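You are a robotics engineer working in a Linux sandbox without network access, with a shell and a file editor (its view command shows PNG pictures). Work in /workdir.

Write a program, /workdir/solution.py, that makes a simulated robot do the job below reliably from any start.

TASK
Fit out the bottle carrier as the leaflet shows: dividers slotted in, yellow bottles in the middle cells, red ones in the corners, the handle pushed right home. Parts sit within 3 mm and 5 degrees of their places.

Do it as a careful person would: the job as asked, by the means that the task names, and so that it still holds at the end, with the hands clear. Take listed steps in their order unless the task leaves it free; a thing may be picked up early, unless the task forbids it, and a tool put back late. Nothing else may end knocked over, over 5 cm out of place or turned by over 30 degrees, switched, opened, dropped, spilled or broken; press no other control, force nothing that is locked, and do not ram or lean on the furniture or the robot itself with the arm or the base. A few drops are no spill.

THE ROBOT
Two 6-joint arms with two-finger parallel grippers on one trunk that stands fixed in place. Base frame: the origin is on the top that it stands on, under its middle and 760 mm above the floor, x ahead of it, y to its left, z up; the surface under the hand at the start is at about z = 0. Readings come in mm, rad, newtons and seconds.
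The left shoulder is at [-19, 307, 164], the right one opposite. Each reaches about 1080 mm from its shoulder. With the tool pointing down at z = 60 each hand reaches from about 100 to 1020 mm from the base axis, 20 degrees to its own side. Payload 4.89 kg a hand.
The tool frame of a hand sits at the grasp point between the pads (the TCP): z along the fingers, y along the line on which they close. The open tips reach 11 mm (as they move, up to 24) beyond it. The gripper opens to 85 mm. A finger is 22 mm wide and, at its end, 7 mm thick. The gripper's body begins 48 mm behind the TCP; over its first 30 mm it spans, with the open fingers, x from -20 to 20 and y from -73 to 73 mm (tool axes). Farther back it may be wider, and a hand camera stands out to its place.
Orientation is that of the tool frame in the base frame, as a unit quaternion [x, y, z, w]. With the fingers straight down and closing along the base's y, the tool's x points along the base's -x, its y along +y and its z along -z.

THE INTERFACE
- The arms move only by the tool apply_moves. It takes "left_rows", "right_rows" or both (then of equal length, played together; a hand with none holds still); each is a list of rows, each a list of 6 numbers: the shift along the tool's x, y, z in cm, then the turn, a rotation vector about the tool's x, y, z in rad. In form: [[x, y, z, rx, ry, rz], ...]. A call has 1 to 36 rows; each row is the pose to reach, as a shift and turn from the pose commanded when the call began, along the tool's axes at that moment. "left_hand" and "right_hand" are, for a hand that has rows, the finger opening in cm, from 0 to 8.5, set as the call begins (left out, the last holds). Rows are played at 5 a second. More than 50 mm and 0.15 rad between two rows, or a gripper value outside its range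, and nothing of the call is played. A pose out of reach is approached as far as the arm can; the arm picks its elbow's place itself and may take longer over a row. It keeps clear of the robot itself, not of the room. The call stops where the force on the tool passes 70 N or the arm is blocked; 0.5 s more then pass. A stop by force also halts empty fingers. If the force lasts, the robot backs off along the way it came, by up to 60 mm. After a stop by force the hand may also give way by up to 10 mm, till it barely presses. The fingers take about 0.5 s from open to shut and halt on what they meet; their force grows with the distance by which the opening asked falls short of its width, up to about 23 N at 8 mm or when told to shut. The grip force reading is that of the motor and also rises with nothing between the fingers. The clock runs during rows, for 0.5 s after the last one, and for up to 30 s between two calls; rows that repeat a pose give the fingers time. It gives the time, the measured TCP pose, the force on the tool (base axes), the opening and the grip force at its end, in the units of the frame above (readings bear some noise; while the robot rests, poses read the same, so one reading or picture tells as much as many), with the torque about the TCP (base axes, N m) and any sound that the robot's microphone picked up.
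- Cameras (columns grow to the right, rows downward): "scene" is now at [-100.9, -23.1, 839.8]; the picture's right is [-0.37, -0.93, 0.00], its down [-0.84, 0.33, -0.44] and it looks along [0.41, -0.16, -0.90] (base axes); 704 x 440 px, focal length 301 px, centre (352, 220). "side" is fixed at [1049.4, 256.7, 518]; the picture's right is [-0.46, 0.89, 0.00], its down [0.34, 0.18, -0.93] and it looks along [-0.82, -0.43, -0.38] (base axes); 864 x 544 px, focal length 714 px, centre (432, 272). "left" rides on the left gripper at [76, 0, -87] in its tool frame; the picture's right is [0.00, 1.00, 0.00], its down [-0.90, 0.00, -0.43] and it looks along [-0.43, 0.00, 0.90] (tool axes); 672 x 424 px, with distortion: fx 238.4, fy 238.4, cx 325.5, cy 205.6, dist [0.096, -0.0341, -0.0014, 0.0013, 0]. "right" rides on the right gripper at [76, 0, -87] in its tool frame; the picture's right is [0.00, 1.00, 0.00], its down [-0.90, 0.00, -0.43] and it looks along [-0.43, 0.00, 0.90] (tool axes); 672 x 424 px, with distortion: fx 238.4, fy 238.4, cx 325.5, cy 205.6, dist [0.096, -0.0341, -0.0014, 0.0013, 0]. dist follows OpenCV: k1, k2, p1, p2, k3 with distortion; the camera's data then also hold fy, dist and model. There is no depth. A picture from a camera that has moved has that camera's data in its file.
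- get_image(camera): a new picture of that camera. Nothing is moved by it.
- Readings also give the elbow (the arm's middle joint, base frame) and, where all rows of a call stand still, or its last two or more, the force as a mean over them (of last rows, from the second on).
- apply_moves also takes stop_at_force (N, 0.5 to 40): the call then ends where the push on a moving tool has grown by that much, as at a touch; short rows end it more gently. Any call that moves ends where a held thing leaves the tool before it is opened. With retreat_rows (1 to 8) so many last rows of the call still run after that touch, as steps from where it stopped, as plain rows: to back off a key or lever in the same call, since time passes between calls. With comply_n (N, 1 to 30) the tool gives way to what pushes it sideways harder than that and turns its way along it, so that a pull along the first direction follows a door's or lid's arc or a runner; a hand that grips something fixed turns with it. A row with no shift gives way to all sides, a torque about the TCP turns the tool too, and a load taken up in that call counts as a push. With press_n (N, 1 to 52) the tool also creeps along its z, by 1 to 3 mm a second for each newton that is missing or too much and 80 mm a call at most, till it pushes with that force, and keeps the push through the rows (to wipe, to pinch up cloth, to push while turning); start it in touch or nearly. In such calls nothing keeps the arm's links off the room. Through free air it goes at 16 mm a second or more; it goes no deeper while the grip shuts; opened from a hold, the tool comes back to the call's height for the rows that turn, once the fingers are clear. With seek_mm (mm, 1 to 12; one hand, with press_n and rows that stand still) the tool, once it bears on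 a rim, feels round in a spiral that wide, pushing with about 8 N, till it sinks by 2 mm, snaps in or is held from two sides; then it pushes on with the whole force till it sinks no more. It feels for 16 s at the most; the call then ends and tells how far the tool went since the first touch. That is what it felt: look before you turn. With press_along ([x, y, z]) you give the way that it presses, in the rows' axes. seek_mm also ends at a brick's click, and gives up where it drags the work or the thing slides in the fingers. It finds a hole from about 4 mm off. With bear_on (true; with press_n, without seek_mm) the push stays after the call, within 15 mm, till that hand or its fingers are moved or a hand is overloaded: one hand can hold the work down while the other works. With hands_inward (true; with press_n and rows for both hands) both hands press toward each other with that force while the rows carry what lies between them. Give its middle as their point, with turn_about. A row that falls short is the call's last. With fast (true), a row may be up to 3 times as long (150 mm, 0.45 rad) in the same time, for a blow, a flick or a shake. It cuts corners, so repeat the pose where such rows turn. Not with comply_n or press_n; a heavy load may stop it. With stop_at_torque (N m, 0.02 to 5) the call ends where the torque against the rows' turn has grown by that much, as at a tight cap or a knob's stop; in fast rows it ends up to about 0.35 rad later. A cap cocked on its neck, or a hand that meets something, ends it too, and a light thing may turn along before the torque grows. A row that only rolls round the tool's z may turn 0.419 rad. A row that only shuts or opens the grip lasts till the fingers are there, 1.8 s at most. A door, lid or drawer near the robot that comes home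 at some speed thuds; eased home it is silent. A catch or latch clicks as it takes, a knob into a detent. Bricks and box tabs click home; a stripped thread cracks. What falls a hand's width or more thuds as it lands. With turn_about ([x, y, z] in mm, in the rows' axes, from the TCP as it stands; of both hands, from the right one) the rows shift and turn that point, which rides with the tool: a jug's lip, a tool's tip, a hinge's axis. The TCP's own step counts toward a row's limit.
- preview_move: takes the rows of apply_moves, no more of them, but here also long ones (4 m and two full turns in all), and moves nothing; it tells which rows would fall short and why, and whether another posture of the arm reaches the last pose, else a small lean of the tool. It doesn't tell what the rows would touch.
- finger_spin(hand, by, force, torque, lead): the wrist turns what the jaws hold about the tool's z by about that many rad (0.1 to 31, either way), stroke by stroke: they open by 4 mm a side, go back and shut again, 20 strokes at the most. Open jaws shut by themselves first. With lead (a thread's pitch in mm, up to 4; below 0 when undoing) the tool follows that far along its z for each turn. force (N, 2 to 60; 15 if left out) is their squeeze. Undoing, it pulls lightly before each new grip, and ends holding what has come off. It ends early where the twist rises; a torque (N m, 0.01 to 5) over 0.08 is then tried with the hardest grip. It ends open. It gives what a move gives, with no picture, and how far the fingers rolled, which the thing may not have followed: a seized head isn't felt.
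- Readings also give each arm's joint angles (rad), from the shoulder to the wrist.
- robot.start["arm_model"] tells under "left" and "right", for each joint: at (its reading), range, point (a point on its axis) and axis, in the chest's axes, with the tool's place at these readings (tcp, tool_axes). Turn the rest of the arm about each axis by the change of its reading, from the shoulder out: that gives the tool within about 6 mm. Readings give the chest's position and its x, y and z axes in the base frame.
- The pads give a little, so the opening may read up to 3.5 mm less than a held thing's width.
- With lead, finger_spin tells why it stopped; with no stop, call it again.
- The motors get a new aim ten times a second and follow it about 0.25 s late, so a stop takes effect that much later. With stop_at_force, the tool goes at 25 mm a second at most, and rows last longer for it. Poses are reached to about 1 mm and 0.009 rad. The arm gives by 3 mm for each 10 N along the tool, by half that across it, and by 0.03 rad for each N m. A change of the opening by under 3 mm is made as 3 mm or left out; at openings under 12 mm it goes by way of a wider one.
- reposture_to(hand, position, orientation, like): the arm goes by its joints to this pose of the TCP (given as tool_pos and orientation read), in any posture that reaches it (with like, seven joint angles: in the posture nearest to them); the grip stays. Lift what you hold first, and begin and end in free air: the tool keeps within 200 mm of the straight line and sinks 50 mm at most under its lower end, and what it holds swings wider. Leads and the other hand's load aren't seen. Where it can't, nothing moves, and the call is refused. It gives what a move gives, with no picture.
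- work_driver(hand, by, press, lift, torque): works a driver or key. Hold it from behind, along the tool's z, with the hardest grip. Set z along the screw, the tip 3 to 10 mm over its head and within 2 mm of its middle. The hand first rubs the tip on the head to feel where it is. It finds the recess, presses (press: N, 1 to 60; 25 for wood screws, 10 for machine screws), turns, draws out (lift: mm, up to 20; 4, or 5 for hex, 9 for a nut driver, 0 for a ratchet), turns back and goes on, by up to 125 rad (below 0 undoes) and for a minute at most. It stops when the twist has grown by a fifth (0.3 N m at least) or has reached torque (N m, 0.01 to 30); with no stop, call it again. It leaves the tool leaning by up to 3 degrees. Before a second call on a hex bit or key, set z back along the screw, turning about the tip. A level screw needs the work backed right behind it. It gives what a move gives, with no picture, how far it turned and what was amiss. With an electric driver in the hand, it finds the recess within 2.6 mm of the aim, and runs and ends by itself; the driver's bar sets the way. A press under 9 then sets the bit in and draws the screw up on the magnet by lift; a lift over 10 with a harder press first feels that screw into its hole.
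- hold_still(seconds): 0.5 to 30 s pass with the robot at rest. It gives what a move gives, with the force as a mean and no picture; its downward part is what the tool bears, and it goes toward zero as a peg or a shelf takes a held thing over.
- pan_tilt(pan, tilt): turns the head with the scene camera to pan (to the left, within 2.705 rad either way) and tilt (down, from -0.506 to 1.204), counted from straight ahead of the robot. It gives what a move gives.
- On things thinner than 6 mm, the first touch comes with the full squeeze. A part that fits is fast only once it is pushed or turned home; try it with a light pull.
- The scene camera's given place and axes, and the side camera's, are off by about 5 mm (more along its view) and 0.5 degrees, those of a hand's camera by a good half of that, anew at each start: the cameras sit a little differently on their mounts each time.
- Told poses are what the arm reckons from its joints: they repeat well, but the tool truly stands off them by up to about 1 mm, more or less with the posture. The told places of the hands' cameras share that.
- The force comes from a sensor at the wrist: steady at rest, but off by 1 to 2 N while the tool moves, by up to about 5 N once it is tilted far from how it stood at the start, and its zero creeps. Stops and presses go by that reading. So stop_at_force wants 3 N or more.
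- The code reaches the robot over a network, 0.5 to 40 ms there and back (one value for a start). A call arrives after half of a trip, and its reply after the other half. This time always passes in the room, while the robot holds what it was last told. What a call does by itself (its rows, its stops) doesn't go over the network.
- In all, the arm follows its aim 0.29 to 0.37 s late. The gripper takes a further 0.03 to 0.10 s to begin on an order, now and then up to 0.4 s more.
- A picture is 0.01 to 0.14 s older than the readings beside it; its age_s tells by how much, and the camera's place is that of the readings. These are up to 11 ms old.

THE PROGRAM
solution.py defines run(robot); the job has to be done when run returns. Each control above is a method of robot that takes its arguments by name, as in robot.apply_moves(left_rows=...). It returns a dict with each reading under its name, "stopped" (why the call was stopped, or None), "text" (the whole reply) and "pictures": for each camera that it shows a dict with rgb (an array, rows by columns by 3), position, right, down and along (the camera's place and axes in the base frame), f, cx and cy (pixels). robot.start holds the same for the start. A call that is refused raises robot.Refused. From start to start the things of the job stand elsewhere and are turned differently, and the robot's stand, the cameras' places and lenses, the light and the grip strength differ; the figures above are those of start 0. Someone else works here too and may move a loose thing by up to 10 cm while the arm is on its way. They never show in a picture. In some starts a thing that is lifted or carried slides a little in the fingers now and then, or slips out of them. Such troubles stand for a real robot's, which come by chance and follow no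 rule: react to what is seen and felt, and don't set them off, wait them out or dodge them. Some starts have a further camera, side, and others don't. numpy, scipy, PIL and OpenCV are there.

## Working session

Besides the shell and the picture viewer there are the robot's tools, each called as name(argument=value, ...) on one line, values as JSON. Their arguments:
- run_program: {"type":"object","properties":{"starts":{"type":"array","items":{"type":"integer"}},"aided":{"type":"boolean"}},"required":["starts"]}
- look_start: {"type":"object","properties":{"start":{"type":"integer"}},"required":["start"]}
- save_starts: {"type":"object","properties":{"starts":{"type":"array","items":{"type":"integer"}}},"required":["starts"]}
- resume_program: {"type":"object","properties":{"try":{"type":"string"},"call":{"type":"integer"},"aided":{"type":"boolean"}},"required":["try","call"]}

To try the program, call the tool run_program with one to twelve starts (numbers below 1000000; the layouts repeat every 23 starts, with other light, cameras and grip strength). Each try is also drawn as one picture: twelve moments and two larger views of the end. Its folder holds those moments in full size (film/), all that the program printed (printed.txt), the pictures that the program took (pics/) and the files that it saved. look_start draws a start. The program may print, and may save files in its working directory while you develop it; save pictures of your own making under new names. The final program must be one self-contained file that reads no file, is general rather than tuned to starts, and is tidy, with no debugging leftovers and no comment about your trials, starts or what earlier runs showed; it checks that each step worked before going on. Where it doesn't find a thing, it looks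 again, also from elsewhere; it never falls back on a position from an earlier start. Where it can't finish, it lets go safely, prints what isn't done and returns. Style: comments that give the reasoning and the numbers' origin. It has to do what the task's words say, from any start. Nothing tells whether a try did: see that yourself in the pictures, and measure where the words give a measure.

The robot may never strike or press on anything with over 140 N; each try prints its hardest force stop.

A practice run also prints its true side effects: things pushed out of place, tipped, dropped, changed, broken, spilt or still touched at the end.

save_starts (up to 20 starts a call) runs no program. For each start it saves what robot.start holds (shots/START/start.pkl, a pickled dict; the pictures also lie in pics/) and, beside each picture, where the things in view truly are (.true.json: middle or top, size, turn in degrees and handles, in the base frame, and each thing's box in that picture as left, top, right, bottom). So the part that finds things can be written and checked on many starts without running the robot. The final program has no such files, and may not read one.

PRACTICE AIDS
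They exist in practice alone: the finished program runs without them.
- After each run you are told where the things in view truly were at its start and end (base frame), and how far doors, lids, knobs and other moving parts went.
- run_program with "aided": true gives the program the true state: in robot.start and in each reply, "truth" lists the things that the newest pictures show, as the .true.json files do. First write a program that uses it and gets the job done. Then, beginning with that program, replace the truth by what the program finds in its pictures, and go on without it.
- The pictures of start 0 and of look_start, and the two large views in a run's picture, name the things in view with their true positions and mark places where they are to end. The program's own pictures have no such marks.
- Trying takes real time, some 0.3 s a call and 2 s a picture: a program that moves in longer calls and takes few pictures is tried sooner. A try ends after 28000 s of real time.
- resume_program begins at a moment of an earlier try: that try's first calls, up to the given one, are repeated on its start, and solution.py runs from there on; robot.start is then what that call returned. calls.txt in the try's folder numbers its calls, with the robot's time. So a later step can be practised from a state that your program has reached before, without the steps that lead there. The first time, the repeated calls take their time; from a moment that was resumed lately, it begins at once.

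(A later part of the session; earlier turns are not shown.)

```bash
cd /workdir; cat src/i_job.py
```

```text
# ------------------------------------------------------------------ the job

ATTEMPTS = 5
GENTLE = 8.0                    # N; the force sensor is off by up to 5 N while the arm moves
# How far a part may have slid in the fingers: along and about the tool's axes. The flat pads fix three of the six.
SLIDE = (6, 0.8, 10, 0.5, 8, 0.4)


def name(kind, colour):
    return {"long": "long divider", "short": "short divider"}.get(kind, f"{colour} {kind}" if colour else kind)


class Job:
    def __init__(self, robot):
        self.body = Body(robot)
        self.scene = Scene(self.body)
        self.origin = None      # where the part in hand was taken from
        self.spots = []         # where bottles have stood: known to be flat

    # ---------------------------------------------------------- taking a part

    def hands_for(self, part):
        """The hand on the part's side of the carrier comes first."""
        return HANDS if middle(part)[1] > self.scene.carrier.pose[1, 3] else HANDS[::-1]

    def take(self, part, plan, hold):
        """Come down on a part in two stages with a look before each, as it may have been moved, and shut the fingers on it."""
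        body, hand = self.body, plan.hand
        top = over(part.pose @ plan.hold)
        if body.travel(hand, shift(0, 0, max(0, 70 - gap(top, part.pose @ plan.hold)[0])) @ top, hold.opening):
            raise Mishap("the hand did not get over it")
        for height in (55, 0):
            expected = part.pose
            if not self.scene.review(hand, part):
                raise Mishap("it is not where it was")
            goal = part.pose @ plan.hold
            if max(gap(expected, part.pose)) > 15 or body.room(hand, [shift(0, 0, z) @ goal for z in (0, 25, 50, 90)], hold.opening, but=[part]) < 0:
                raise Mishap("things have been moved")
            if body.go(hand, raised(goal, body.aim[hand][2, 3]), shift(0, 0, height) @ goal, touch=GENTLE):
                raise Mishap("the fingers met something on their way down")
        self.shut(part, plan, hold)

    def shut(self, part, plan, hold):
        self.body.grip(plan.hand, 0)
        if abs(self.body.width(plan.hand) - hold.width) > 3.5:
            raise Mishap("the fingers did not close on it")
        # The fingers centre the part between them, wherever the pictures had it.
        self.body.load[plan.hand], self.origin = (part, plan.hold), part.pose

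    def lift(self, hand):
        """Straight up, out of the clips or from between the neighbours, and on until it clears everything."""
        part, _ = self.body.load[hand]
        if self.move(hand, shift(0, 0, 40) @ part.pose, step=12) or self.move(hand, over(self.origin @ self.body.load[hand][1], part) @ inverse(self.body.load[hand][1]), step=30):
            raise Mishap("it caught on something while it was lifted")

    # ---------------------------------------------------------- carrying it

    def check_held(self, hand, trouble):
        if trouble == "lost" or self.body.width(hand) < 2.5:
            self.body.load[hand][0].pose, self.body.load[hand] = self.origin, None
            raise Mishap("it slipped from the fingers")
        return trouble

    def move(self, hand, *poses, **how):
        """Bring the part in hand through these poses. Returns as Body.play does."""
        return self.check_held(hand, self.body.go(hand, *(T @ self.body.load[hand][1] for T in poses), **how))

    def carry(self, hand, where):
        if self.check_held(hand, self.body.travel(hand, where @ self.body.load[hand][1])):
            raise Mishap("it could not be carried over")

    def held_pose(self, hand):
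        return self.body.tool(hand) @ inverse(self.body.load[hand][1])

    def measure_load(self, hand, view):
        """Find how the part lies in the fingers now; it turns about the middle of the pads."""
        part, tool = self.body.load[hand][0], self.body.tool(hand)
        fit = partial(Fit, [view], part, [], pivot=tool @ shift(0, 0, 8))
        # What is near the last measurement is preferred, as things behind the part have edges, too.
        best = fit(SLIDE, search=False)
        for ranges in (SLIDE, np.multiply(SLIDE, (2.5, 1, 2, 1, 2.5, 1))):
            best = max(best, fit(ranges), key=lambda some: some.support + 0.05 * (some is best))
            if best.support > PROOF[part.kind] + 0.1:
                break
        if seen(best):
            part.pose = best.pose
            self.body.load[hand] = (part, inverse(best.pose) @ tool)

    def sight(self, hand):
        """Measure the part in hand and the carrier in one picture, so that the camera's own error cancels."""
        view = self.scene.look(hand)
        self.measure_load(hand, view)
        return self.scene.follow(view, self.scene.carrier)

    def arrive(self, hand, way):
        """Bring the part over the carrier, following the carrier if it has been moved."""
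        scene = self.scene
        for _ in range(3):
            expected = scene.carrier.pose
            self.carry(hand, expected @ way[0])
            if not self.sight(hand):
                self.move(hand, shift(0, 0, 100) @ expected @ way[0])
                self.sight(hand)
            elif max(gap(expected, scene.carrier.pose)) < 6:
                return
            part, grip = self.body.load[hand]
            if self.body.room(hand, [scene.carrier.pose @ T @ grip for T in way], self.body.width(hand), but=[part]) < 0:
                break
        raise Mishap("the carrier is not where it was")

    def advance(self, hand, way):
        """Along the way into the opening. A leg that meets something is taken back, sighted anew and tried more firmly."""
        carrier = self.scene.carrier
        for start, goal in zip(way, way[1:-1]):
            for attempt, force in enumerate((GENTLE, GENTLE, 11, 14, 18)):
                if attempt or start is not way[0]:
                    self.sight(hand)
                before = carrier.pose @ start
                trouble = self.move(hand, before, carrier.pose @ goal, touch=force, twist=4)
                if not trouble or max(gap(self.held_pose(hand), carrier.pose @ goal)) < 3:
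                    break
                self.move(hand, before, touch=20, twist=4)
            else:
                raise Mishap("it did not go into its opening")

    def push(self, hand, way, force):
        """The last leg, straight on from where the part is and 3 mm further, so that it ends in touch."""
        carrier, now = self.scene.carrier.pose, self.body.aim[hand] @ inverse(self.body.load[hand][1])
        along = unit((carrier @ (way[-1] - way[-2]))[:3, 3])
        left = ((carrier @ way[-1] - now)[:3, 3]) @ along
        self.move(hand, pose((left + 3) * along) @ now, touch=force)

    def release(self, hand, opening):
        part = self.body.load[hand][0]
        part.pose, self.body.load[hand] = self.held_pose(hand), None
        self.body.grip(hand, opening)

    def rise(self, hand, least=50):
        aim = self.body.aim[hand]
        self.body.go(hand, shift(0, 0, least) @ aim, step=20)
        self.body.go(hand, over(self.body.aim[hand]))

    def set_down(self, hand, where):
        """Lower the part in hand onto a free spot, and let go of it once it rests on something."""
        part, grip = self.body.load[hand]
        self.carry(hand, raised(where, CLEAR + (where[2, 3] - BOARD_TOP) * (part.kind == "handle")))
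        for height, force in ((25, GENTLE), (-4, GENTLE)):
            self.measure_load(hand, self.scene.look(hand))
            if self.move(hand, raised(where, self.held_pose(hand)[2, 3]), shift(0, 0, height) @ where, touch=force):
                break
        self.release(hand, min(self.body.width(hand) + 25, 85))
        # Back along the fingers first: a leaning hand would brush the part if it went straight up.
        self.body.go(hand, self.body.aim[hand] @ shift(0, 0, -60), step=20)
        self.rise(hand)

    def let_go(self):
        """Put back whatever is in a hand, and lift both hands clear."""
        for hand in HANDS:
            if self.body.load[hand]:
                try:
                    self.move(hand, over(self.body.aim[hand], self.body.load[hand][0]) @ inverse(self.body.load[hand][1]), step=20)
                    self.set_down(hand, self.origin)
                except Mishap as mishap:
                    print(f"While putting a part back: {mishap}.")
            if self.body.tool(hand)[2, 3] < CLEAR + 25 and not self.body.load[hand]:
                self.body.grip(hand, max(self.body.width(hand), 50))
                self.rise(hand)

    # ---------------------------------------------------------- the steps

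    def stand_up(self, part):
        """Put a fallen bottle back on its foot: where another one stood, or where it lies."""
        hold = HOLDS["fallen bottle"]
        here = place(part.pose, (0, 0, 50)) - BOTTLE_RADIUS * Z
        others = [thing for thing in self.body.things if thing is not part]
        spots = [spot for spot in [*self.spots, here] if clearance(PART_BALLS["bottle"] + (*spot, 0), others) > 15]
        # The wrist stays on the robot's side: what stands beyond the parts has not been measured.
        _, plan = choose(self.body, self.hands_for(part), part, hold, np.eye(4), ways_down(spots), lambda T: T[0, 2] > -0.1)
        if not plan:
            raise Mishap("there is no room to take the fallen bottle")
        self.take(part, plan, hold)
        self.lift(plan.hand)
        self.origin = plan.way[-1]
        self.set_down(plan.hand, plan.way[-1])

    def fetch(self, kind, colour, seat):
        """Take the handiest part of its sort and bring it just into the opening of its seat."""
        parts = [part for part in self.scene.loose() if (part.kind, part.colour) == (kind, colour)]
        if not parts:
            raise Mishap("it was not found")
        if kind == "bottle" and not any(map(upright, parts)):
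            self.stand_up(parts[0])
        best, part, plan = -np.inf, None, None
        for one in sorted(parts, key=lambda part: np.linalg.norm(middle(part) - middle(self.scene.carrier))):
            if best < AMPLE - 3 and (kind != "bottle" or upright(one)):
                score, its = choose(self.body, self.hands_for(one), one, HOLDS[kind], self.scene.carrier.pose, ways_in(kind, seat))
                if score > best:
                    best, part, plan = score, one, its
        if not plan:
            raise Mishap("there is no room to take it and bring it to its place")
        self.take(part, plan, HOLDS[kind])
        self.lift(plan.hand)
        if kind == "bottle":
            self.spots.append(self.origin[:3, 3])
        self.arrive(plan.hand, plan.way)
        self.advance(plan.hand, plan.way)
        return part, plan

    def press_down(self, hand, kind, seat):
        """Press on a divider's middle with shut fingers. Tells whether its top is as low as it has to be."""
        body, top = self.body, self.scene.carrier.pose @ seat @ shift(0, 0, SHEET_SIZE[kind][1] + tip_reach(0))
        pads = [top @ hand_down((0, 0, 0), yaw) for yaw in range(0, 360, 30)]
        pads = [T for T in pads if body.room(hand, [shift(0, 0, z) @ T for z in (10, 60, 140)], 0) > 5]
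        if not pads:
            return False
        pad = min(pads, key=lambda T: abs(body.arms[hand].joints(T)[5] - body.joints(hand)[5]))
        body.travel(hand, over(pad), 0)
        for force in (12, 30):
            body.go(hand, shift(0, 0, -6) @ pad, touch=force)
            high = body.tool(hand)[2, 3] - pad[2, 3]
            if high < 1.5:
                break
        self.rise(hand, 30)
        return abs(high) < 2.5

    def in_place(self, hand, kind, colour, seat):
        """Whether a part is in its seat; if so, it is from now on known to be there."""
        scene = self.scene
        if kind in SHEET_SIZE and not self.press_down(hand, kind, seat):
            return False
        part = Thing(kind, scene.carrier.pose @ seat, colour)
        view = scene.look(hand)
        scene.follow(view, scene.carrier)
        part.pose = scene.carrier.pose @ seat
        fit = Fit([view], part, scene.things, (5, 5, 5, 0, 0, 0), pose(middle(part)))
        if not seen(fit) or gap(fit.pose, part.pose)[0] > 5:
            return False
        scene.things.append(part)
        scene.seats[part] = seat
        return True

    def put_in(self, kind, colour, seat):
        part, plan = self.fetch(kind, colour, seat)
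        self.push(plan.hand, plan.way, GENTLE - 2 if kind == "handle" else 18)
        self.release(plan.hand, HOLDS[kind].release)
        self.rise(plan.hand)
        if kind == "handle":
            self.push_home(plan.hand, part)
        self.body.things.remove(part)
        if not self.in_place(plan.hand, kind, colour, seat):
            raise Mishap("it is not in its place")

    def push_home(self, hand, part):
        """Take the half-threaded handle again inside the carrier, and push it through the second hole up to its knob."""
        body, scene, hold = self.body, self.scene, HOLDS["threaded handle"]
        part.pose = scene.carrier.pose @ threaded(BALANCED)
        above = [hand_down(place(scene.carrier.pose, (15, 0, 300)), heading(scene.carrier.pose[:3, 0]) + yaw, 10) for yaw in (90, 0)]
        views = scene.look_from(hand, above)
        # It may have tipped in the hole, whose play allows 10 degrees.
        fit = Fit(views, part, scene.things, (15, 1, 1, 0, 11, 11), scene.carrier.pose @ shift((END_INNER + END_OUTER) / 2, 0, HOLE_HEIGHT))
        if not seen(fit):
            raise Mishap("it is not in the first hole")
        part.pose = fit.pose
        _, plan = choose(body, [hand], part, hold, scene.carrier.pose, ways_in("threaded handle", None))
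        if not plan:
            raise Mishap("there is no room to take it again")
        goal = part.pose @ plan.hold
        if body.travel(hand, shift(0, 0, 70) @ goal, hold.opening) or body.go(hand, goal, touch=GENTLE):
            raise Mishap("the fingers met something on their way down")
        self.shut(part, plan, hold)
        tip = place(inverse(scene.carrier.pose), part.pose[:3, 3])[0]
        self.advance(hand, [shift(tip - plan.way[0][0, 3]) @ plan.way[0], *plan.way])
        self.push(hand, plan.way, GENTLE - 2)
        self.release(hand, hold.release)
        self.rise(hand)

    def step(self, kind, colour, seat):
        for _ in range(ATTEMPTS):
            try:
                return self.put_in(kind, colour, seat)
            except Mishap as mishap:
                print(f"The {name(kind, colour)}: {mishap}. Looking again.")
            self.let_go()
            self.scene.survey()
        raise Stuck(f"the {name(kind, colour)} could not be put in")


def run(robot):
    job = Job(robot)
    done = 0
    try:
        job.scene.survey(first=True)
        for step in STEPS:
            job.step(*step)
            done += 1
    except (Stuck, robot.Refused) as trouble:
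        print(f"Stopped: {trouble}.")
    job.let_go()
    print("Not done: " + ", ".join(name(*step[:2]) for step in STEPS[done:]) + "." if STEPS[done:] else "The carrier is fitted out.")
```

resume_program(try="015_start0", call=74, aided=true)

```text
start 0: the program ran to its end; ended at 255 s after 72 calls; force stops 0; side effects: carrier short1 is still touched; picture: runs/016_start0/film.png
truly, at the start (base frame, mm): long divider middle [392.0, 163.0, 52.0], turned -90.0 degrees; short divider middle [269.0, 174.0, 60.0], turned 0.0 degrees; short divider middle [269.0, 84.0, 60.0], turned 0.0 degrees; carrier handle middle [166.0, 163.0, 31.0], turned 180.0 degrees; small red bottle middle [317.0, -387.0, 97.0], turned -107.0 degrees; small yellow bottle middle [317.0, -475.0, 97.0], turned -90.0 degrees; small red bottle middle [317.0, -297.0, 97.0], turned -74.0 degrees; small red bottle middle [209.0, -504.0, 97.0], turned -30.0 degrees; small yellow bottle middle [223.0, -299.0, 97.0], turned -90.0 degrees; small red bottle middle [223.0, -387.0, 97.0], turned -73.0 degrees; bottle board middle [270.0, -387.0, 7.0], turned -90.0 degrees; bottle carrier leaflet middle [546.0, -437.0, 133.0], turned -89.0 degrees; glass middle [614.0, 113.0, 45.0], turned -180.0 degrees; bottle carrier middle [225.0, -117.0, 110.0], turned -90.0 degrees; water carafe middle [610.0, 228.0, 105.0], turned -180.0 degrees
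truly, at the end (base frame, mm): long divider middle [226.0, -118.0, 46.0], turned -90.0 degrees; short divider middle [269.0, 174.0, 60.0], turned 0.0 degrees; short divider middle [224.0, -150.0, 146.0], turned 0.0 degrees; carrier handle middle [166.0, 164.0, 31.0], turned 180.0 degrees; small red bottle middle [317.0, -387.0, 97.0], turned -107.0 degrees; small yellow bottle middle [317.0, -475.0, 97.0], turned -90.0 degrees; small red bottle middle [317.0, -297.0, 97.0], turned -74.0 degrees; small red bottle middle [209.0, -504.0, 97.0], turned -30.0 degrees; small yellow bottle middle [223.0, -299.0, 97.0], turned -90.0 degrees; small red bottle middle [223.0, -387.0, 97.0], turned -73.0 degrees; bottle carrier middle [226.0, -118.0, 110.0], turned -90.0 degrees; bottle board middle [270.0, -387.0, 7.0], turned -90.0 degrees; divider board middle [288.0, 164.0, 19.0], turned -90.0 degrees; bottle carrier leaflet middle [546.0, -437.0, 133.0], turned -89.0 degrees
off 1 pitch 0 None foot [0.0, -0.4, 60.3] pitch 0.2 slid -0.1 carrier [-0.1, 0.4] [-0.4, 0.2, 0.5] [-0.07, -0.13, 0.06]
off 2 pitch 0 touched foot [1.7, -1.0, 73.3] pitch -0.4 slid 0.4 carrier [0.3, 0.0] [-0.2, -0.3, 0.7] [0.05, 0.01, 0.0]
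off 3 pitch 0 touched foot [2.0, -0.0, 73.5] pitch -0.7 slid 0.6 carrier [1.2, -0.0] [-0.1, 0.7, 0.7] [-0.08, -0.08, 0.05]
off 0 pitch 0 None foot [0.2, -0.2, 59.8] pitch 0.3 slid 0.0 carrier [0.1, 0.6] [-0.2, -0.4, 0.6] [0.02, -0.1, -0.02]
off 1.5 pitch 0 touched foot [1.5, -1.0, 72.9] pitch -0.7 slid 0.6 carrier [0.0, 0.3] [-0.7, -0.1, 1.0] [-0.03, 0.09, 0.0]
off -1 pitch 0 None foot [-0.3, -0.4, 60.2] pitch -0.1 slid 0.1 carrier [0.1, 0.2] [-0.1, 0.0, 0.4] [-0.05, -0.07, 0.03]
off 2.5 pitch 0 touched foot [5.6, 0.2, 73.7] pitch -2.2 slid 2.2 carrier [-0.1, -0.1] [-0.5, 0.2, 0.2] [-0.02, -0.11, 0.02]
off 1 pitch 2 None foot [-0.1, -0.3, 60.5] pitch 2.5 slid -0.1 carrier [0.2, 0.2] [-0.9, -1.3, 1.6] [-0.05, -0.08, -0.04]
off 1 pitch -2 None foot [1.1, -0.4, 59.9] pitch -2.0 slid 0.1 carrier [0.2, -0.1] [-0.4, -0.5, -0.2] [-0.08, -0.01, 0.01]
off 4 pitch 0 touched foot [6.0, -0.5, 74.2] pitch -1.5 slid 1.5 carrier [0.1, -0.0] [-0.1, 0.5, 0.5] [-0.04, -0.08, 0.04]
off 0.5 pitch 0 None foot [0.6, -0.3, 60.3] pitch 0.1 slid 0.2 carrier [-0.0, 0.2] [-0.5, -0.2, 0.6] [-0.1, -0.09, 0.09]
off -2 pitch 0 touched foot [-2.0, -0.3, 73.8] pitch 0.4 slid -0.7 carrier [-0.2, -0.0] [0.7, -0.3, 0.7] [0.03, -0.02, 0.01]
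```

```bash
cd /workdir; cat src/a_geometry.py src/b_parts.py src/c_arm.py
```

```text
from collections import namedtuple
from functools import cached_property, lru_cache, partial
from itertools import combinations_with_replacement, islice

import cv2
import numpy as np
from scipy.spatial import ConvexHull
from scipy.spatial.distance import cdist
from scipy.spatial.transform import Rotation

# ------------------------------------------------------------------ poses
# A pose is a 4 x 4 matrix in mm; angles are in degrees unless they are rotation vectors.

X, Y, Z = np.eye(3)


def unit(v):
    v = np.asarray(v, float)
    return v / np.maximum(np.linalg.norm(v, axis=-1, keepdims=True), 1e-12)


def cross(a, b):
    return np.array([a[1] * b[2] - a[2] * b[1], a[2] * b[0] - a[0] * b[2], a[0] * b[1] - a[1] * b[0]])


def pose(position=(0, 0, 0), axes=np.eye(3)):
    T = np.eye(4)
    T[:3, :3], T[:3, 3] = axes, position
    return T


def shift(x=0.0, y=0.0, z=0.0):
    return pose((x, y, z))


def rotation(vector):
    return cv2.Rodrigues(np.array(vector, float))[0]


def rotation_vector(R):
    return Rotation.from_matrix(R[:3, :3]).as_rotvec()


def turn(axis, degrees):
    return pose(axes=rotation(unit(axis) * np.radians(degrees)))


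def inverse(T):
    return pose(-T[:3, :3].T @ T[:3, 3], T[:3, :3].T)


def place(T, points):
    return np.asarray(points, float) @ T[:3, :3].T + T[:3, 3]


def heading(v):
    return np.degrees(np.arctan2(v[1], v[0]))


def angle_between(a, b):
    return np.degrees(np.arccos(np.clip(unit(a) @ unit(b), -1, 1)))


def gap(A, B):
    """How far apart two poses are: (mm, degrees)."""
    return np.linalg.norm(A[:3, 3] - B[:3, 3]), np.degrees(np.linalg.norm(rotation_vector(A[:3, :3].T @ B[:3, :3])))


def hand_down(position, yaw=0.0, lean=0.0, roll=0.0):
    """Fingers down. At yaw 0 they close along y and the camera is on the -x side; lean > 0 lifts the camera."""
    return pose(position) @ turn(Z, yaw) @ turn(Y, 180 + lean) @ turn(X, roll)


# ------------------------------------------------------------------ shapes


class Solid:
    """A convex body, as its face planes (n . p + d <= 0 inside) and its corners."""

    def __init__(self, corners):
        hull = ConvexHull(corners)
        self.corners = np.asarray(corners, float)[hull.vertices]
        self.planes = np.unique(hull.equations.round(6) + 0.0, axis=0)
        # Planes that only touch its edges and corners make distances nearly exact there, too.
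        normals = self.planes[:, :3]
        if len(normals) <= 10:
            sums = np.array([sum(some) for count in (2, 3) for some in combinations_with_replacement(normals, count)])
            normals = np.unique(unit(sums[np.linalg.norm(sums, axis=1) > 0.1]).round(6) + 0.0, axis=0)
        self.bounds = np.c_[normals, -(normals @ self.corners.T).max(1)]
        self.middle = (self.corners.min(0) + self.corners.max(0)) / 2
        self.radius = np.linalg.norm(self.corners - self.middle, axis=1).max()

    def distance(self, points):
        """Never more than the true distance; below zero inside."""
        return (points @ self.bounds[:, :3].T + self.bounds[:, 3]).max(-1)

    def hides(self, eye, points, skin):
        """Which points lie behind this body, grown by skin, as seen from the eye."""
        rays = points - eye
        start = self.planes[:, :3] @ eye + self.planes[:, 3] - skin
        rate = rays @ self.planes[:, :3].T
        rate[np.abs(rate) < 1e-9] = 1e-9
        crossing = -start / rate
        enter = np.where(rate < 0, crossing, 0).max(1)
        leave = np.where(rate > 0, crossing, 1).min(1)
        return np.maximum(enter, 0) < np.minimum(leave, 1)


def box(xs, ys, zs):
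    return Solid([(x, y, z) for x in xs for y in ys for z in zs])


def lathe(profile, sides=12):
    """A convex body of revolution about z from (radius, z) pairs; its flats touch the true surface."""
    a = np.arange(sides) * 2 * np.pi / sides
    return Solid([(r / np.cos(np.pi / sides) * c, r / np.cos(np.pi / sides) * s, z)
                  for r, z in profile for c, s in zip(np.cos(a), np.sin(a))])
# ------------------------------------------------------------------ the parts
# All sizes were measured on the parts themselves. Each part's origin is the middle of its foot, its x runs
# along its length. The handle's origin is its tip, and its z runs towards the knob.

FLOOR = 8.0             # top of the carrier's bottom
WALL_TOP = 82.0
END_INNER, END_OUTER, END_TOP = 96.0, 106.0, 220.0
HALF_INNER, HALF_OUTER = 63.0, 71.0
END_SHAPE = [(71, 0), (71, 82), (22, 179.5), (22, 212), (14, 220)]  # an end board's half width over its height
HOLE_HEIGHT = 199.0
CELL = 66.0             # 60 mm cell + 6 mm divider
SHEET, CHAMFER = 6.0, 2.0
SLOT_WIDTH, SLOT_DEPTH = 7.0, 38.0
SHEET_SIZE = {"long": (191.0, 75.0), "short": (125.0, 92.0)}
SLOTS = {"long": (-CELL / 2, CELL / 2), "short": (0.0,)}
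BOTTLE_RADIUS, BOTTLE_HEIGHT, CAP_RADIUS, CAP_FOOT, LIQUID_TOP = 28.0, 165.0, 15.4, 150.0, 108.0
ROD_RADIUS, ROD_LENGTH, KNOB_RADIUS, HANDLE_LENGTH = 8.0, 223.0, 13.0, 242.0
BOARD_TOP = 14.0        # the two boards on which the parts are laid out
CRADLE = 31.0           # height of the handle's axis on its board

# Turned shapes as (radius, z) from bottom to top. Above its filling the bottle's glass hardly shows.
FILLING = [(25, 0), (BOTTLE_RADIUS, 3), (BOTTLE_RADIUS, 86), (24, 97), (19.4, LIQUID_TOP)]
CAP = [(CAP_RADIUS, CAP_FOOT), (CAP_RADIUS, BOTTLE_HEIGHT)]
ROD = [(ROD_RADIUS - 3, 0), (ROD_RADIUS, 3), (ROD_RADIUS, ROD_LENGTH)]
KNOB = [(KNOB_RADIUS, ROD_LENGTH), (KNOB_RADIUS, HANDLE_LENGTH - 3), (KNOB_RADIUS - 3, HANDLE_LENGTH)]
TURNED = {"bottle": (FILLING, CAP), "handle": (ROD, KNOB)}


def carrier_solids():
    solids = [box((-END_INNER, END_INNER), (-HALF_INNER, HALF_INNER), (0, FLOOR))]
    for s in (-1, 1):
        xs = (s * END_INNER, s * END_OUTER)
        solids.append(box((-END_INNER, END_INNER), (s * HALF_INNER, s * HALF_OUTER), (0, WALL_TOP)))
        solids.append(Solid([(x, t * y, z) for x in xs for t in (-1, 1) for y, z in END_SHAPE[:3]]))
        solids.append(Solid([(x, t * y, z) for x in xs for t in (-1, 1) for y, z in END_SHAPE[2:]]))
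    return solids


def leaves(kind):
    """A divider's stretches between its slots, each as the (x, z) of its eight corners, anticlockwise from the foot."""
    length, height = SHEET_SIZE[kind]
    cuts = [-length / 2, *(slot + s * SLOT_WIDTH / 2 for slot in SLOTS[kind] for s in (-1, 1)), length / 2]
    return [[(a + CHAMFER, 0), (b - CHAMFER, 0), (b, CHAMFER), (b, height - CHAMFER), (b - CHAMFER, height),
             (a + CHAMFER, height), (a, height - CHAMFER), (a, CHAMFER)] for a, b in zip(cuts[::2], cuts[1::2])]


def sheet_solids(kind):
    height = SHEET_SIZE[kind][1]
    web = (0, height - SLOT_DEPTH) if kind == "long" else (SLOT_DEPTH, height - CHAMFER)
    return [*(Solid([(x, s * SHEET / 2, z) for x, z in leaf for s in (-1, 1)]) for leaf in leaves(kind)),
            box((SLOTS[kind][0] - SLOT_WIDTH, SLOTS[kind][-1] + SLOT_WIDTH), (-SHEET / 2, SHEET / 2), web)]


SOLIDS = {
    "carrier": carrier_solids(),
    "long": sheet_solids("long"),
    "short": sheet_solids("short"),
    "bottle": [lathe([(28, 0), (28, 90), (24, 108), (14, 136)]), lathe([(16, 136), (16, BOTTLE_HEIGHT)])],
    "handle": [lathe(ROD), lathe(KNOB)],
    "mast": [box((-130, 80), (-60, 60), (0, 115)),
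             Solid([(x + dx, dy, z) for x, z in ((0, 100), (-110, 900)) for dx in (-25, 25) for dy in (-25, 25)])],
}
# What blocks the view: the same bodies, but of turned parts only a core that leaves their own outline free.
OPAQUE = SOLIDS | {kind: [lathe([(0.94 * r, z) for r, z in shape]) for shape in shapes] for kind, shapes in TURNED.items()}


class Thing:
    """Something that has been located."""

    def __init__(self, kind, where, colour=None):
        self.kind, self.pose, self.colour = kind, where, colour
# ------------------------------------------------------------------ the arms

HANDS = ("left", "right")
SIDE = {"left": 1, "right": -1}
OTHER = {"left": "right", "right": "left"}


def beads(a, b, radius, spacing):
    """Balls (x, y, z, radius) in a row from a to b."""
    n = max(2, int(np.ceil(np.linalg.norm(np.subtract(b, a)) / spacing)) + 1)
    return np.c_[np.linspace(a, b, n), np.full(n, radius)]


def place_balls(T, balls):
    return np.c_[place(T, balls[:, :3]), balls[:, 3]]


def tip_reach(opening):
    """How far the finger tips reach beyond the TCP: 24 mm shut, 11 mm open."""
    return 24 - 13 * (opening / 85) ** 2.5


def finger_balls(opening):
    """The two finger tips: 22 mm wide, 7 mm thick at the end and 14 mm thick from 6 mm further up."""
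    tip, w = tip_reach(opening), opening / 2
    rows = [beads((x, s * (w + 3.5), tip - 3), (x, s * (w + 3.5), tip - 35), 3.5, 6) for s in (-1, 1) for x in (-7.5, 0, 7.5)]
    rows += [beads((0, s * (w + 8), tip - 12), (0, s * (w + 8), tip - 40), 7, 7) for s in (-1, 1)]
    return np.vstack(rows)


def hand_balls(opening):
    """The gripper behind its finger tips, with the camera on +x and the plug housing on -x."""
    tip, w = tip_reach(opening), opening / 2
    knuckle = np.array([0, 57 + 9 * (opening / 85) ** 0.7, -66 - 22 * opening / 85])
    rows = []
    for s in (-1, 1):
        mirror = np.array([1, s, 1])
        for x in (-7, 7):
            rows.append(beads(mirror * (x, w + 8, tip - 46), mirror * (x, w + 24, tip - 51), 8, 8))
            rows.append(beads(mirror * (1.5 * x, w + 9, tip - 52), mirror * (1.5 * x, 14, -76), 10, 10))
            rows.append(beads(mirror * (x, w + 26, tip - 52), mirror * knuckle + (x, 0, 0), 8, 9))
            rows.append(beads(mirror * (1.8 * x, 4, -62), mirror * (1.8 * x, 14, -62), 9, 10))
        rows.append(beads(mirror * knuckle, mirror * (0, 30, -90), 10, 10))
        rows.append(beads(mirror * (0, 8, -68), mirror * (0, 26, -92), 19, 12))
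        rows.append(beads((-46, 6 * s, -95), (-46, 6 * s, -115), 14, 10))
        rows.append(beads((76, 5 * s, -100), (87, 5 * s, -104), 17, 10))
        rows.append(beads((20, 20 * s, -118), (-20, 20 * s, -118), 15, 13))
    rows += [beads((35, 0, -124), (72, 0, -108), 9, 10), beads((0, 0, -135), (0, 0, -200), 39, 16)]
    return np.vstack(rows)


@lru_cache(maxsize=None)
def gripper_balls(opening):
    return np.vstack([finger_balls(opening), hand_balls(opening)])


def sheet_balls(size):
    return np.vstack([beads((3 - size[0] / 2, 0, z), (size[0] / 2 - 3, 0, z), 3, 9) for z in np.linspace(3, size[1] - 3, 4)])


PART_BALLS = {
    "long": sheet_balls(SHEET_SIZE["long"]),
    "short": sheet_balls(SHEET_SIZE["short"]),
    "bottle": np.vstack([beads((0, 0, 28), (0, 0, 88), 28, 12), beads((0, 0, 120), (0, 0, 150), 16, 10),
                         [(21 * np.cos(a), 21 * np.sin(a), 7, 7) for a in np.arange(12) * np.pi / 6]]),
    "handle": np.vstack([beads((0, 0, 8), (0, 0, ROD_LENGTH), ROD_RADIUS, 10), [(0, 0, 231, KNOB_RADIUS)]]),
}


class Arm:
    """Kinematics of one arm in its usual posture (elbow up, wrist ahead), sized from robot.start["arm_model"]."""

    def __init__(self, hand, model, chest):
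        self.side = SIDE[hand]
        points, axes = np.array(model["point"]), np.array(model["axis"])
        self.base = points[0] + chest
        self.range = np.delete(np.array(model["range"]), 2, axis=0)
        across = unit(axes[1])
        self.upper = np.linalg.norm(np.cross(points[3] - points[1], across))
        self.fore = np.linalg.norm(np.cross(points[4] - points[3], across))
        self.shoulder_out, self.fore_out, self.wrist_out = (abs((points[k] - points[0]) @ across) for k in (1, 4, 5))
        self.wrist = abs((points[6] - points[5]) @ axes[5])
        self.hand = abs((np.array(model["tcp"]) - points[5]) @ axes[6])

    def frame(self, pan):
        """The arm's forward direction and the direction in which its shoulder stands out."""
        h = -self.side * pan
        return np.array([np.cos(h), np.sin(h), 0]), self.side * np.array([np.sin(h), -np.cos(h), 0])

    def joints(self, T):
        """The six joint angles for this tool pose, or None where it is out of reach or near a joint's end."""
        along = T[:3, 2]
        centre = T[:3, 3] - self.hand * along - self.base
        reach = np.hypot(*centre[:2])
        if reach < self.wrist_out + 25:
            return None
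        pan = -self.side * np.arctan2(centre[1], centre[0]) - np.arcsin(self.wrist_out / reach)
        ahead, out = self.frame(pan)
        if abs(along @ out) > 0.93:         # within 20 degrees of the wrist's singular posture
            return None
        link = unit(-self.side * cross(along, out))
        forward, up = (centre - self.wrist * link) @ ahead, centre[2] - self.wrist * link[2]
        cosine = (forward ** 2 + up ** 2 - self.upper ** 2 - self.fore ** 2) / (2 * self.upper * self.fore)
        if abs(cosine) > 0.95:              # within 18 degrees of a straight or folded elbow
            return None
        elbow = np.arccos(cosine)
        lift = np.arctan2(forward, up) - np.arctan2(self.fore * np.sin(elbow), self.upper + self.fore * cosine)
        pitch = lift + elbow - np.arctan2(link @ ahead, link[2]) + np.pi / 2
        roll = -self.side * np.arctan2(T[:3, 1] @ link, -T[:3, 0] @ link)
        q = np.array([pan, lift, elbow, pitch, np.arccos(along @ out), roll])
        return q if np.all((q > self.range[:, 0] + 0.08) & (q < self.range[:, 1] - 0.08)) else None

    def skeleton(self, q):
        """The direction in which the shoulder stands out, the elbow, the forearm's end and the wrist link's direction."""
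        ahead, out = self.frame(q[0])
        elbow = self.base + self.upper * (np.sin(q[1]) * ahead + np.cos(q[1]) * Z)
        end = elbow + self.fore * (np.sin(q[1] + q[2]) * ahead + np.cos(q[1] + q[2]) * Z)
        slope = q[1] + q[2] - q[3] + np.pi / 2
        return out, elbow, end, np.sin(slope) * ahead + np.cos(slope) * Z

    def tool(self, q):
        out, _, end, link = self.skeleton(q)
        along = np.cos(q[4]) * out - self.side * np.sin(q[4]) * cross(out, link)
        y = -self.side * np.sin(q[5]) * link - np.cos(q[5]) * cross(along, link)
        return pose(end + self.wrist_out * out + self.wrist * link + self.hand * along, np.array([cross(y, along), y, along]).T)

    def links(self, q):
        """Balls that cover the arm (radii of a UR5e's housings): foot to elbow, and forearm to wrist."""
        out, elbow, end, link = self.skeleton(q)
        wrist = end + self.wrist_out * out
        inner = [beads(self.base * (1, 1, 0) + 60 * Z, self.base + 15 * Z, 64, 40),
                 beads(self.base, self.base + (self.shoulder_out + 20) * out, 62, 25),
                 beads(self.base + self.shoulder_out * out, elbow + self.shoulder_out * out, 52, 40),
                 beads(elbow + 15 * out, elbow + (self.shoulder_out + 10) * out, 60, 40)]
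        outer = [beads(elbow + self.fore_out * out, end + self.fore_out * out, 42, 35),
                 beads(end - 15 * out, wrist, 43, 30), beads(wrist - 15 * link, wrist + self.wrist * link, 43, 30)]
        return np.vstack(inner), np.vstack(outer)


def clearance(balls, things, beyond=60.0):
    """The least distance from the balls to the things; beyond where all are farther."""
    least = beyond
    for thing in things:
        local = (balls[:, :3] - thing.pose[:3, 3]) @ thing.pose[:3, :3]
        for solid in SOLIDS[thing.kind]:
            near = np.linalg.norm(local - solid.middle, axis=1) - balls[:, 3] - solid.radius < least
            if near.any():
                least = min(least, (solid.distance(local[near]) - balls[near, 3]).min())
    return least


def ball_gap(a, b):
    return (cdist(a[:, :3], b[:, :3]) - a[:, None, 3] - b[None, :, 3]).min()
```

```bash
cd /workdir; cat src/d_motion.py src/h_ways.py
```

```text
# ------------------------------------------------------------------ moving

# A parked hand is high up and points ahead, which keeps its whole arm out of the other one's way.
PARK = {hand: hand_down((400, 286 * SIDE[hand], 730), 0, -60) for hand in HANDS}
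ARM_GAP = 55.0          # the controller halts when the model's balls of the two arms are 36 mm apart
SELF_GAP = 25.0


class Stuck(Exception):
    """The job cannot go on from here."""


def raised(T, z):
    return pose((T[0, 3], T[1, 3], z), T[:3, :3])


def between(A, B, share):
    turned = rotation(share * rotation_vector(A[:3, :3].T @ B[:3, :3]))
    return pose(A[:3, 3] + share * (B[:3, 3] - A[:3, 3]), A[:3, :3] @ turned)


def distinct(poses):
    return [poses[0], *(B for A, B in zip(poses, poses[1:]) if max(gap(A, B)) > 0.01)]


def level_swing(arm, A, B):
    """A way from A to B (a function of the share covered) that turns only about the vertical, so that a load stays
    upright. It curves round the arm's foot, and turns whichever way the wrist's range allows. None if neither does."""
    a, b = (complex(*(T[:3, 3] - arm.base)[:2]) for T in (A, B))
    least = (heading(B[:3, 1]) - heading(A[:3, 1]) + 180) % 360 - 180
    for yaw in (least, least - np.copysign(360, least)):
        def at(share):
            out = a * (b / a) ** share
            axes = (turn(Z, share * yaw) @ between(A, turn(Z, -yaw) @ B, share))[:3, :3]
            return pose((arm.base[0] + out.real, arm.base[1] + out.imag, A[2, 3] + share * (B[2, 3] - A[2, 3])), axes)

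        joints = [arm.joints(at(share)) for share in np.linspace(0, 1, 25)]
        if all(q is not None for q in joints) and np.abs(np.diff(joints, axis=0)).max() < 1:
            return at
    return None


def glide(arm, A, B, step=45.0, twist=7.5, loaded=False):
    """Poses from A to B, at most step mm and twist degrees apart, that start and end gently. None if out of reach.

    A short way is straight. A long one with an empty hand is even in the joints, which keeps it within their ranges."""
    qa, qb = arm.joints(A), arm.joints(B)
    if qa is None or qb is None:
        return None
    if gap(A, B)[1] < 35 and np.linalg.norm((B - A)[:2, 3]) < 180 and abs(qb[5] - qa[5]) < 2:
        at, shares = partial(between, A, B), np.linspace(0, 1, 2)
    else:
        at, shares = level_swing(arm, A, B) if loaded else lambda share: arm.tool(qa + share * (qb - qa)), np.linspace(0, 1, 25)
    if at is None:
        return None
    coarse = [at(share) for share in shares]
    effort = np.cumsum([0] + [np.max(np.divide(gap(P, Q), (step, twist))) + 1e-6 for P, Q in zip(coarse, coarse[1:])])
    count = int(np.ceil(effort[-1])) + 2
    speed = np.minimum(3, np.minimum(np.arange(count) + 1, count - np.arange(count)))
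    return [at(share) for share in np.interp(np.cumsum(speed) / speed.sum() * effort[-1], effort, shares)]


class Body:
    """The two arms. Long moves are checked against the things that are known before they are played."""

    def __init__(self, robot):
        self.robot, self.now = robot, robot.start
        self.arms = {hand: Arm(hand, self.now["arm_model"][hand], np.array(self.now["chest position"])) for hand in HANDS}
        self.aim = {hand: self.tool(hand) for hand in HANDS}    # the commanded pose, from which rows count
        self.things = []                                        # all that has been located
        self.load = {hand: None for hand in HANDS}              # (thing, the tool's pose in the thing's frame)
        self.parked = {hand: np.vstack([*arm.links(arm.joints(PARK[hand])), place_balls(PARK[hand], gripper_balls(85))])
                       for hand, arm in self.arms.items()}

    def tool(self, hand):
        return pose(self.now[hand + "_tool_pos"], Rotation.from_quat(self.now[hand + "_orientation"]).as_matrix())

    def width(self, hand):
        return self.now[hand + "_width"]

    def joints(self, hand):
        return np.delete(self.now[hand + "_joint angles"], 2)   # the third entry is a dummy

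    def balls(self, hand):
        """The whole arm as it stands."""
        return np.vstack([*self.arms[hand].links(self.joints(hand)), place_balls(self.tool(hand), gripper_balls(self.width(hand)))])

    def room(self, hand, poses, opening, load=None, but=(), floor=-np.inf, other=None):
        """The least clearance of the arm, its hand and its load over these tool poses; gives up below floor.

        The other arm counts as parked, unless its balls are given."""
        things = [thing for thing in self.things if thing not in but and not (load and thing is load[0])]
        other = self.parked[OTHER[hand]] if other is None else other
        own = gripper_balls(opening)
        if load:
            own = np.vstack([own, place_balls(inverse(load[1]), PART_BALLS[load[0].kind])])
        least = 40.0
        for T in poses:
            q = self.arms[hand].joints(T)
            if q is None:
                return -np.inf
            inner, outer = self.arms[hand].links(q)
            front = np.vstack([outer, place_balls(T, own)])
            least = min(clearance(np.vstack([inner, front]), things, least), (front[:, 2] - front[:, 3]).min() + 2,
                        ball_gap(inner, front[len(outer):]) - SELF_GAP, ball_gap(other, np.vstack([inner, front])) - ARM_GAP)
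            if least < floor:
                break
        return least

    def play(self, hand, poses, opening=None, touch=None):
        """One call. Returns None if the hand got there, else "touched", "lost" or "short"."""
        back = inverse(self.aim[hand])
        call = {hand + "_rows": [[*map(float, (back @ T)[:3, 3] / 10), *map(float, rotation_vector(back @ T))] for T in poses]}
        if opening is not None:
            call[hand + "_hand"] = float(opening) / 10
        if touch:
            call["stop_at_force"] = touch
        self.now = self.robot.apply_moves(**call)
        stopped, off = self.now["stopped"], gap(self.tool(hand), poses[-1])
        if stopped or off[0] > 8 or off[1] > 3:
            self.aim[hand] = self.tool(hand)
            return "short" if not stopped else "lost" if "left the tool" in stopped else "touched"
        # Rows count from the controller's own aim, which is not told; leaning on the reading keeps ours from drifting.
        self.aim[hand] = between(poses[-1], self.tool(hand), 0.3)
        return None

    def follow(self, hand, legs, opening=None, touch=None):
        """Play lists of poses, as many to a call as fit. The last row is repeated, as the arm lags by a third of a second."""
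        calls = [[]]
        for leg in legs:
            for piece in np.array_split(np.array(leg), len(leg) // 36 + 1):
                if len(calls[-1]) + len(piece) > 35:
                    calls.append([])
                calls[-1] += list(piece)
        for poses in calls:
            trouble = self.play(hand, poses + poses[-1:], opening, touch)
            if trouble:
                return trouble
        return None

    def legs(self, hand, start, goals, load, step=45.0, twist=7.5):
        legs = [glide(self.arms[hand], A, B, step, twist, bool(load)) for A, B in zip([start, *goals], goals)]
        return None if any(leg is None for leg in legs) else legs

    def go(self, hand, *goals, step=45.0, twist=7.5, opening=None, touch=None):
        """Straight from pose to pose, unchecked: for short moves whose room was checked when they were chosen."""
        legs = self.legs(hand, self.aim[hand], goals, self.load[hand], step, twist)
        return "short" if legs is None else self.follow(hand, legs, opening, touch)

    def grip(self, hand, opening):
        """Four rows and the half second after them cover the fingers' travel and their latest start."""
        return self.play(hand, [self.aim[hand]] * 4, opening)

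    def route(self, hand, start, goal, opening, load, other):
        """Legs of the first way to the goal that keeps 20 mm clear (or as much as its ends do), else of the clearest."""
        wanted = min(20.0, self.room(hand, [start, goal], opening, load, other=other) - 1)
        ways = [[goal]]
        for z in (max(start[2, 3], goal[2, 3]), 300, 350, 410, 480, 560):
            up, over = raised(start, max(z, start[2, 3])), raised(goal, max(z, goal[2, 3]))
            ways.append([up, over, goal])
            # Near its own foot an arm has little room, so a way may bend outwards.
            outside = (420, (start[1, 3] + goal[1, 3]) / 2, max(up[2, 3], over[2, 3]))
            ways += [[up, pose(outside, T[:3, :3]), over, goal] for T in ((up, over) if load else (hand_down(outside),))]
        best, most = None, min(5.0, wanted - 2)
        for way in ways:
            legs = self.legs(hand, start, distinct([start, *way])[1:] or [goal], load)
            room = -np.inf if legs is None else self.room(hand, sum(legs, []), opening, load, floor=most, other=other)
            if room > most:
                best, most = legs, room
                if room >= wanted:
                    break
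        return best

    def travel(self, hand, goal, opening=None):
        """Go to the goal round everything that is known, after sending the other arm away. Returns as play does."""
        if goal is not PARK[hand]:
            self.park(OTHER[hand])
        legs = self.route(hand, self.aim[hand], goal, max(self.width(hand), opening or 0), self.load[hand], self.balls(OTHER[hand]))
        return "short" if legs is None else self.follow(hand, legs, opening)

    def park(self, hand):
        if gap(self.tool(hand), PARK[hand])[0] < 20:
            return
        usual = self.arms[hand].joints(self.tool(hand))
        if usual is None or np.abs(usual - self.joints(hand)).max() > 0.2:
            self.reposture(hand, PARK[hand])
        elif self.travel(hand, PARK[hand]):
            raise Stuck(f"the {hand} arm could not get out of the way")

    def reposture(self, hand, goal):
        """From an unusual posture, by the joints, into the usual one."""
        self.now = self.robot.reposture_to(hand=hand, position=goal[:3, 3].tolist(),
                                           orientation=Rotation.from_matrix(goal[:3, :3]).as_quat().tolist(),
                                           like=np.insert(self.arms[hand].joints(goal), 2, 0).tolist())
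        self.aim[hand] = self.tool(hand)
# ------------------------------------------------------------------ how each part is held and where it goes

CLEAR = END_TOP + 18            # whatever is this high passes over the carrier, the tallest of the things
HOME = END_OUTER - ROD_LENGTH   # where the handle's tip is when its knob meets the end board
BALANCED = -33.0                # with its tip here the handle rests level: its middle of mass, 135 mm back, is in the hole
LEVEL = inverse(ON_SIDE)


def threaded(u):
    """The handle in the line of the two holes, with its tip at u."""
    return shift(u, 0, HOLE_HEIGHT) @ ON_SIDE


# The leaflet's steps, with each part's place in the carrier's frame.
STEPS = [("long", None, shift(0, 0, FLOOR)),
         *(("short", None, shift(u, 0, FLOOR) @ turn(Z, 90)) for u in (CELL / 2, -CELL / 2)),
         *(("bottle", "yellow", shift(0, v, FLOOR)) for v in (CELL / 2, -CELL / 2)),
         *(("bottle", "red", shift(u, v, FLOOR)) for u in (CELL, -CELL) for v in (CELL / 2, -CELL / 2)),
         ("handle", None, threaded(HOME))]


def across_side(z, lean, back):
    """Grips on a lying turned part at z along its axis, with the TCP short of the axis by back, and the camera on either side."""
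    return [LEVEL @ hand_down((z, 0, 0), 0, lean) @ turn(Z, flip) @ shift(0, 0, -back) for flip in (0, 180)]


# grips: poses of the tool in the part's frame, the best first. spins: turns about its z after which the part is the same.
# The fingers' opening on the way to it, what they read while they hold it (the pads give), and their opening to leave it.
Hold = namedtuple("Hold", "grips spins opening width release")
HOLDS = {
    # A divider is held by its top, leaning so that the camera sees both of its ends. The short one is held off
    # its middle, where the finger tips would meet the long one.
    "long": Hold([hand_down((x, 0, 74), 0, lean) for x, lean in ((0, 15), (5, 12), (15, 0))], (0, 180), 35, 6, 16),
    "short": Hold([hand_down((x, 0, 97), 0, lean) for x, lean in ((25, 25), (25, 30))], (0, 180), 35, 6, 16),
    "bottle": Hold([hand_down((0, 0, 163), 0, lean) for lean in (0, 10, -10, 20, -20, 30)], range(-180, 180, 15), 52, 27, 46),
    # By its body, near its middle of mass, and leaning towards the cap: once it is upright the hand still points down a little.
    "fallen bottle": Hold([grip for z, lean in ((45, 30), (60, 30), (60, 38), (75, 25)) for grip in across_side(z, lean, 4)],
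                          (0, 15, -15), 74, 54, 80),
    # Far enough back that the fingers are still outside the carrier when the handle is balanced in the first hole.
    "handle": Hold([grip for lean in (10, 0, -10, 18) for grip in across_side(160, lean, 12)], (0, 15, -15, 30, -30), 40, 15.5, 40),
    # Far enough from the tip that the fingers are clear of the second end board when the handle is home.
    "threaded handle": Hold([grip for lean in (0, 10, -10) for grip in across_side(48, lean, 12)], (0, 15, -15), 40, 15.5, 40),
}


def ways_in(kind, seat):
    """Ways into a seat as the part's poses in the carrier's frame. The last but one is just inside the opening."""
    if kind == "handle":
        before = END_OUTER + 19
        ways = [[shift(0, 0, CLEAR + KNOB_RADIUS - HOLE_HEIGHT) @ threaded(before), *map(threaded, (before, END_INNER - 10, BALANCED))]]
    elif kind == "threaded handle":
        ways = [[*map(threaded, (-END_INNER + 15, -END_INNER - 10, HOME))]]
    else:
        # The long divider has only 0.5 mm to spare at each end, so it comes down between the tall ends turned a little.
        # A corner bottle keeps 4 mm further from them till it is low. Low is 11 mm over the walls, or 13 over the short dividers.
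        asides = {"long": [turn(Z, 20), turn(Z, -20)], "short": [np.eye(4), turn(Z, 12), turn(Z, -12)],
                  "bottle": [shift(-4 * np.sign(seat[0, 3]))]}[kind]
        low, inside = (113, 65) if kind == "bottle" else (93, 65)
        ways = [distinct([raised(seat @ aside, CLEAR), raised(seat @ aside, low), raised(seat, low), raised(seat, inside), seat])
                for aside in asides]
    return [[T @ turn(Z, spin) for T in way] for way in ways for spin in HOLDS[kind].spins]


def ways_down(spots):
    """Ways to stand a bottle on any of these spots, in the base frame."""
    return [[pose((*spot[:2], z)) @ turn(Z, spin) for z in (CLEAR, spot[2])] for spot in spots for spin in range(0, 360, 20)]


def over(T, part=None):
    """The tool's pose straight above T at which it, or the part that it has taken there, clears everything."""
    lowest = T[2, 3] - 30 if part is None else place_balls(part.pose, PART_BALLS[part.kind]) @ (0, 0, 1, -1)
    return shift(0, 0, max(CLEAR - np.min(lowest), 0)) @ T


TIGHT, AMPLE = 2.0, 12.0        # the least clearance accepted, and one beyond which more is no better

Plan = namedtuple("Plan", "hand hold way")      # hold: the tool's pose in the part's frame


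def merit(body, hand, path, opening, part):
    """The room along a path of tool poses, less a little for a hand that is rolled sideways. Below TIGHT it won't do."""
    poses = [between(A, B, share) for A, B in zip(path, path[1:]) for share in np.linspace(0, 1, int(gap(A, B)[0] / 30) + 2)]
    room = body.room(hand, poses[::-1], opening, but=[part], floor=TIGHT)
    return min(room, AMPLE) - 6 * abs(path[-1][2, 1]) if room >= TIGHT else -np.inf


def choose(body, hands, part, hold, frame, ways, allowed=lambda T: True):
    """The roomiest plan to take a part and bring it along one of the ways (given in frame), with its score."""
    best, most = None, -np.inf
    for hand in hands:
        arm = body.arms[hand]
        for rank, grip in enumerate(hold.grips):
            if most >= AMPLE - 1.5 - 0.7 * rank:
                break
            takes = [turn(Z, spin) @ grip for spin in hold.spins]
            takes = [(merit(body, hand, [over(part.pose @ take), part.pose @ take], hold.opening, part), take) for take in takes]
            takes = [(room, take, arm.joints(over(part.pose @ take))[5]) for room, take in takes if room > -np.inf]
            puts = [(merit(body, hand, [frame @ T @ grip for T in way], hold.release + 4, part), way)
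                    for way in ways if takes and allowed(frame @ way[-1] @ grip)]
            puts = [(room, way, arm.joints(frame @ way[0] @ grip)[5]) for room, way in puts if room > -np.inf]
            # Each radian that the wrist has to roll counts as a little less room, and more so with a load.
            pairs = [(min(room, later) - 0.7 * rank - 0.2 * abs(roll) - 0.5 * abs(roll - then), take, way)
                     for room, take, roll in takes for later, way, then in puts]
            for score, take, way in sorted(pairs, key=lambda pair: -pair[0])[:6]:
                ends = over(part.pose @ take, part), frame @ way[0] @ grip
                if score > most and body.route(hand, *ends, hold.width, (part, take), body.parked[OTHER[hand]]):
                    # The way is made to fit the part's own frame, whichever spin it is taken at.
                    best, most = Plan(hand, take, [T @ grip @ inverse(take) for T in way]), score
        if best:
            break
    return most, best
```

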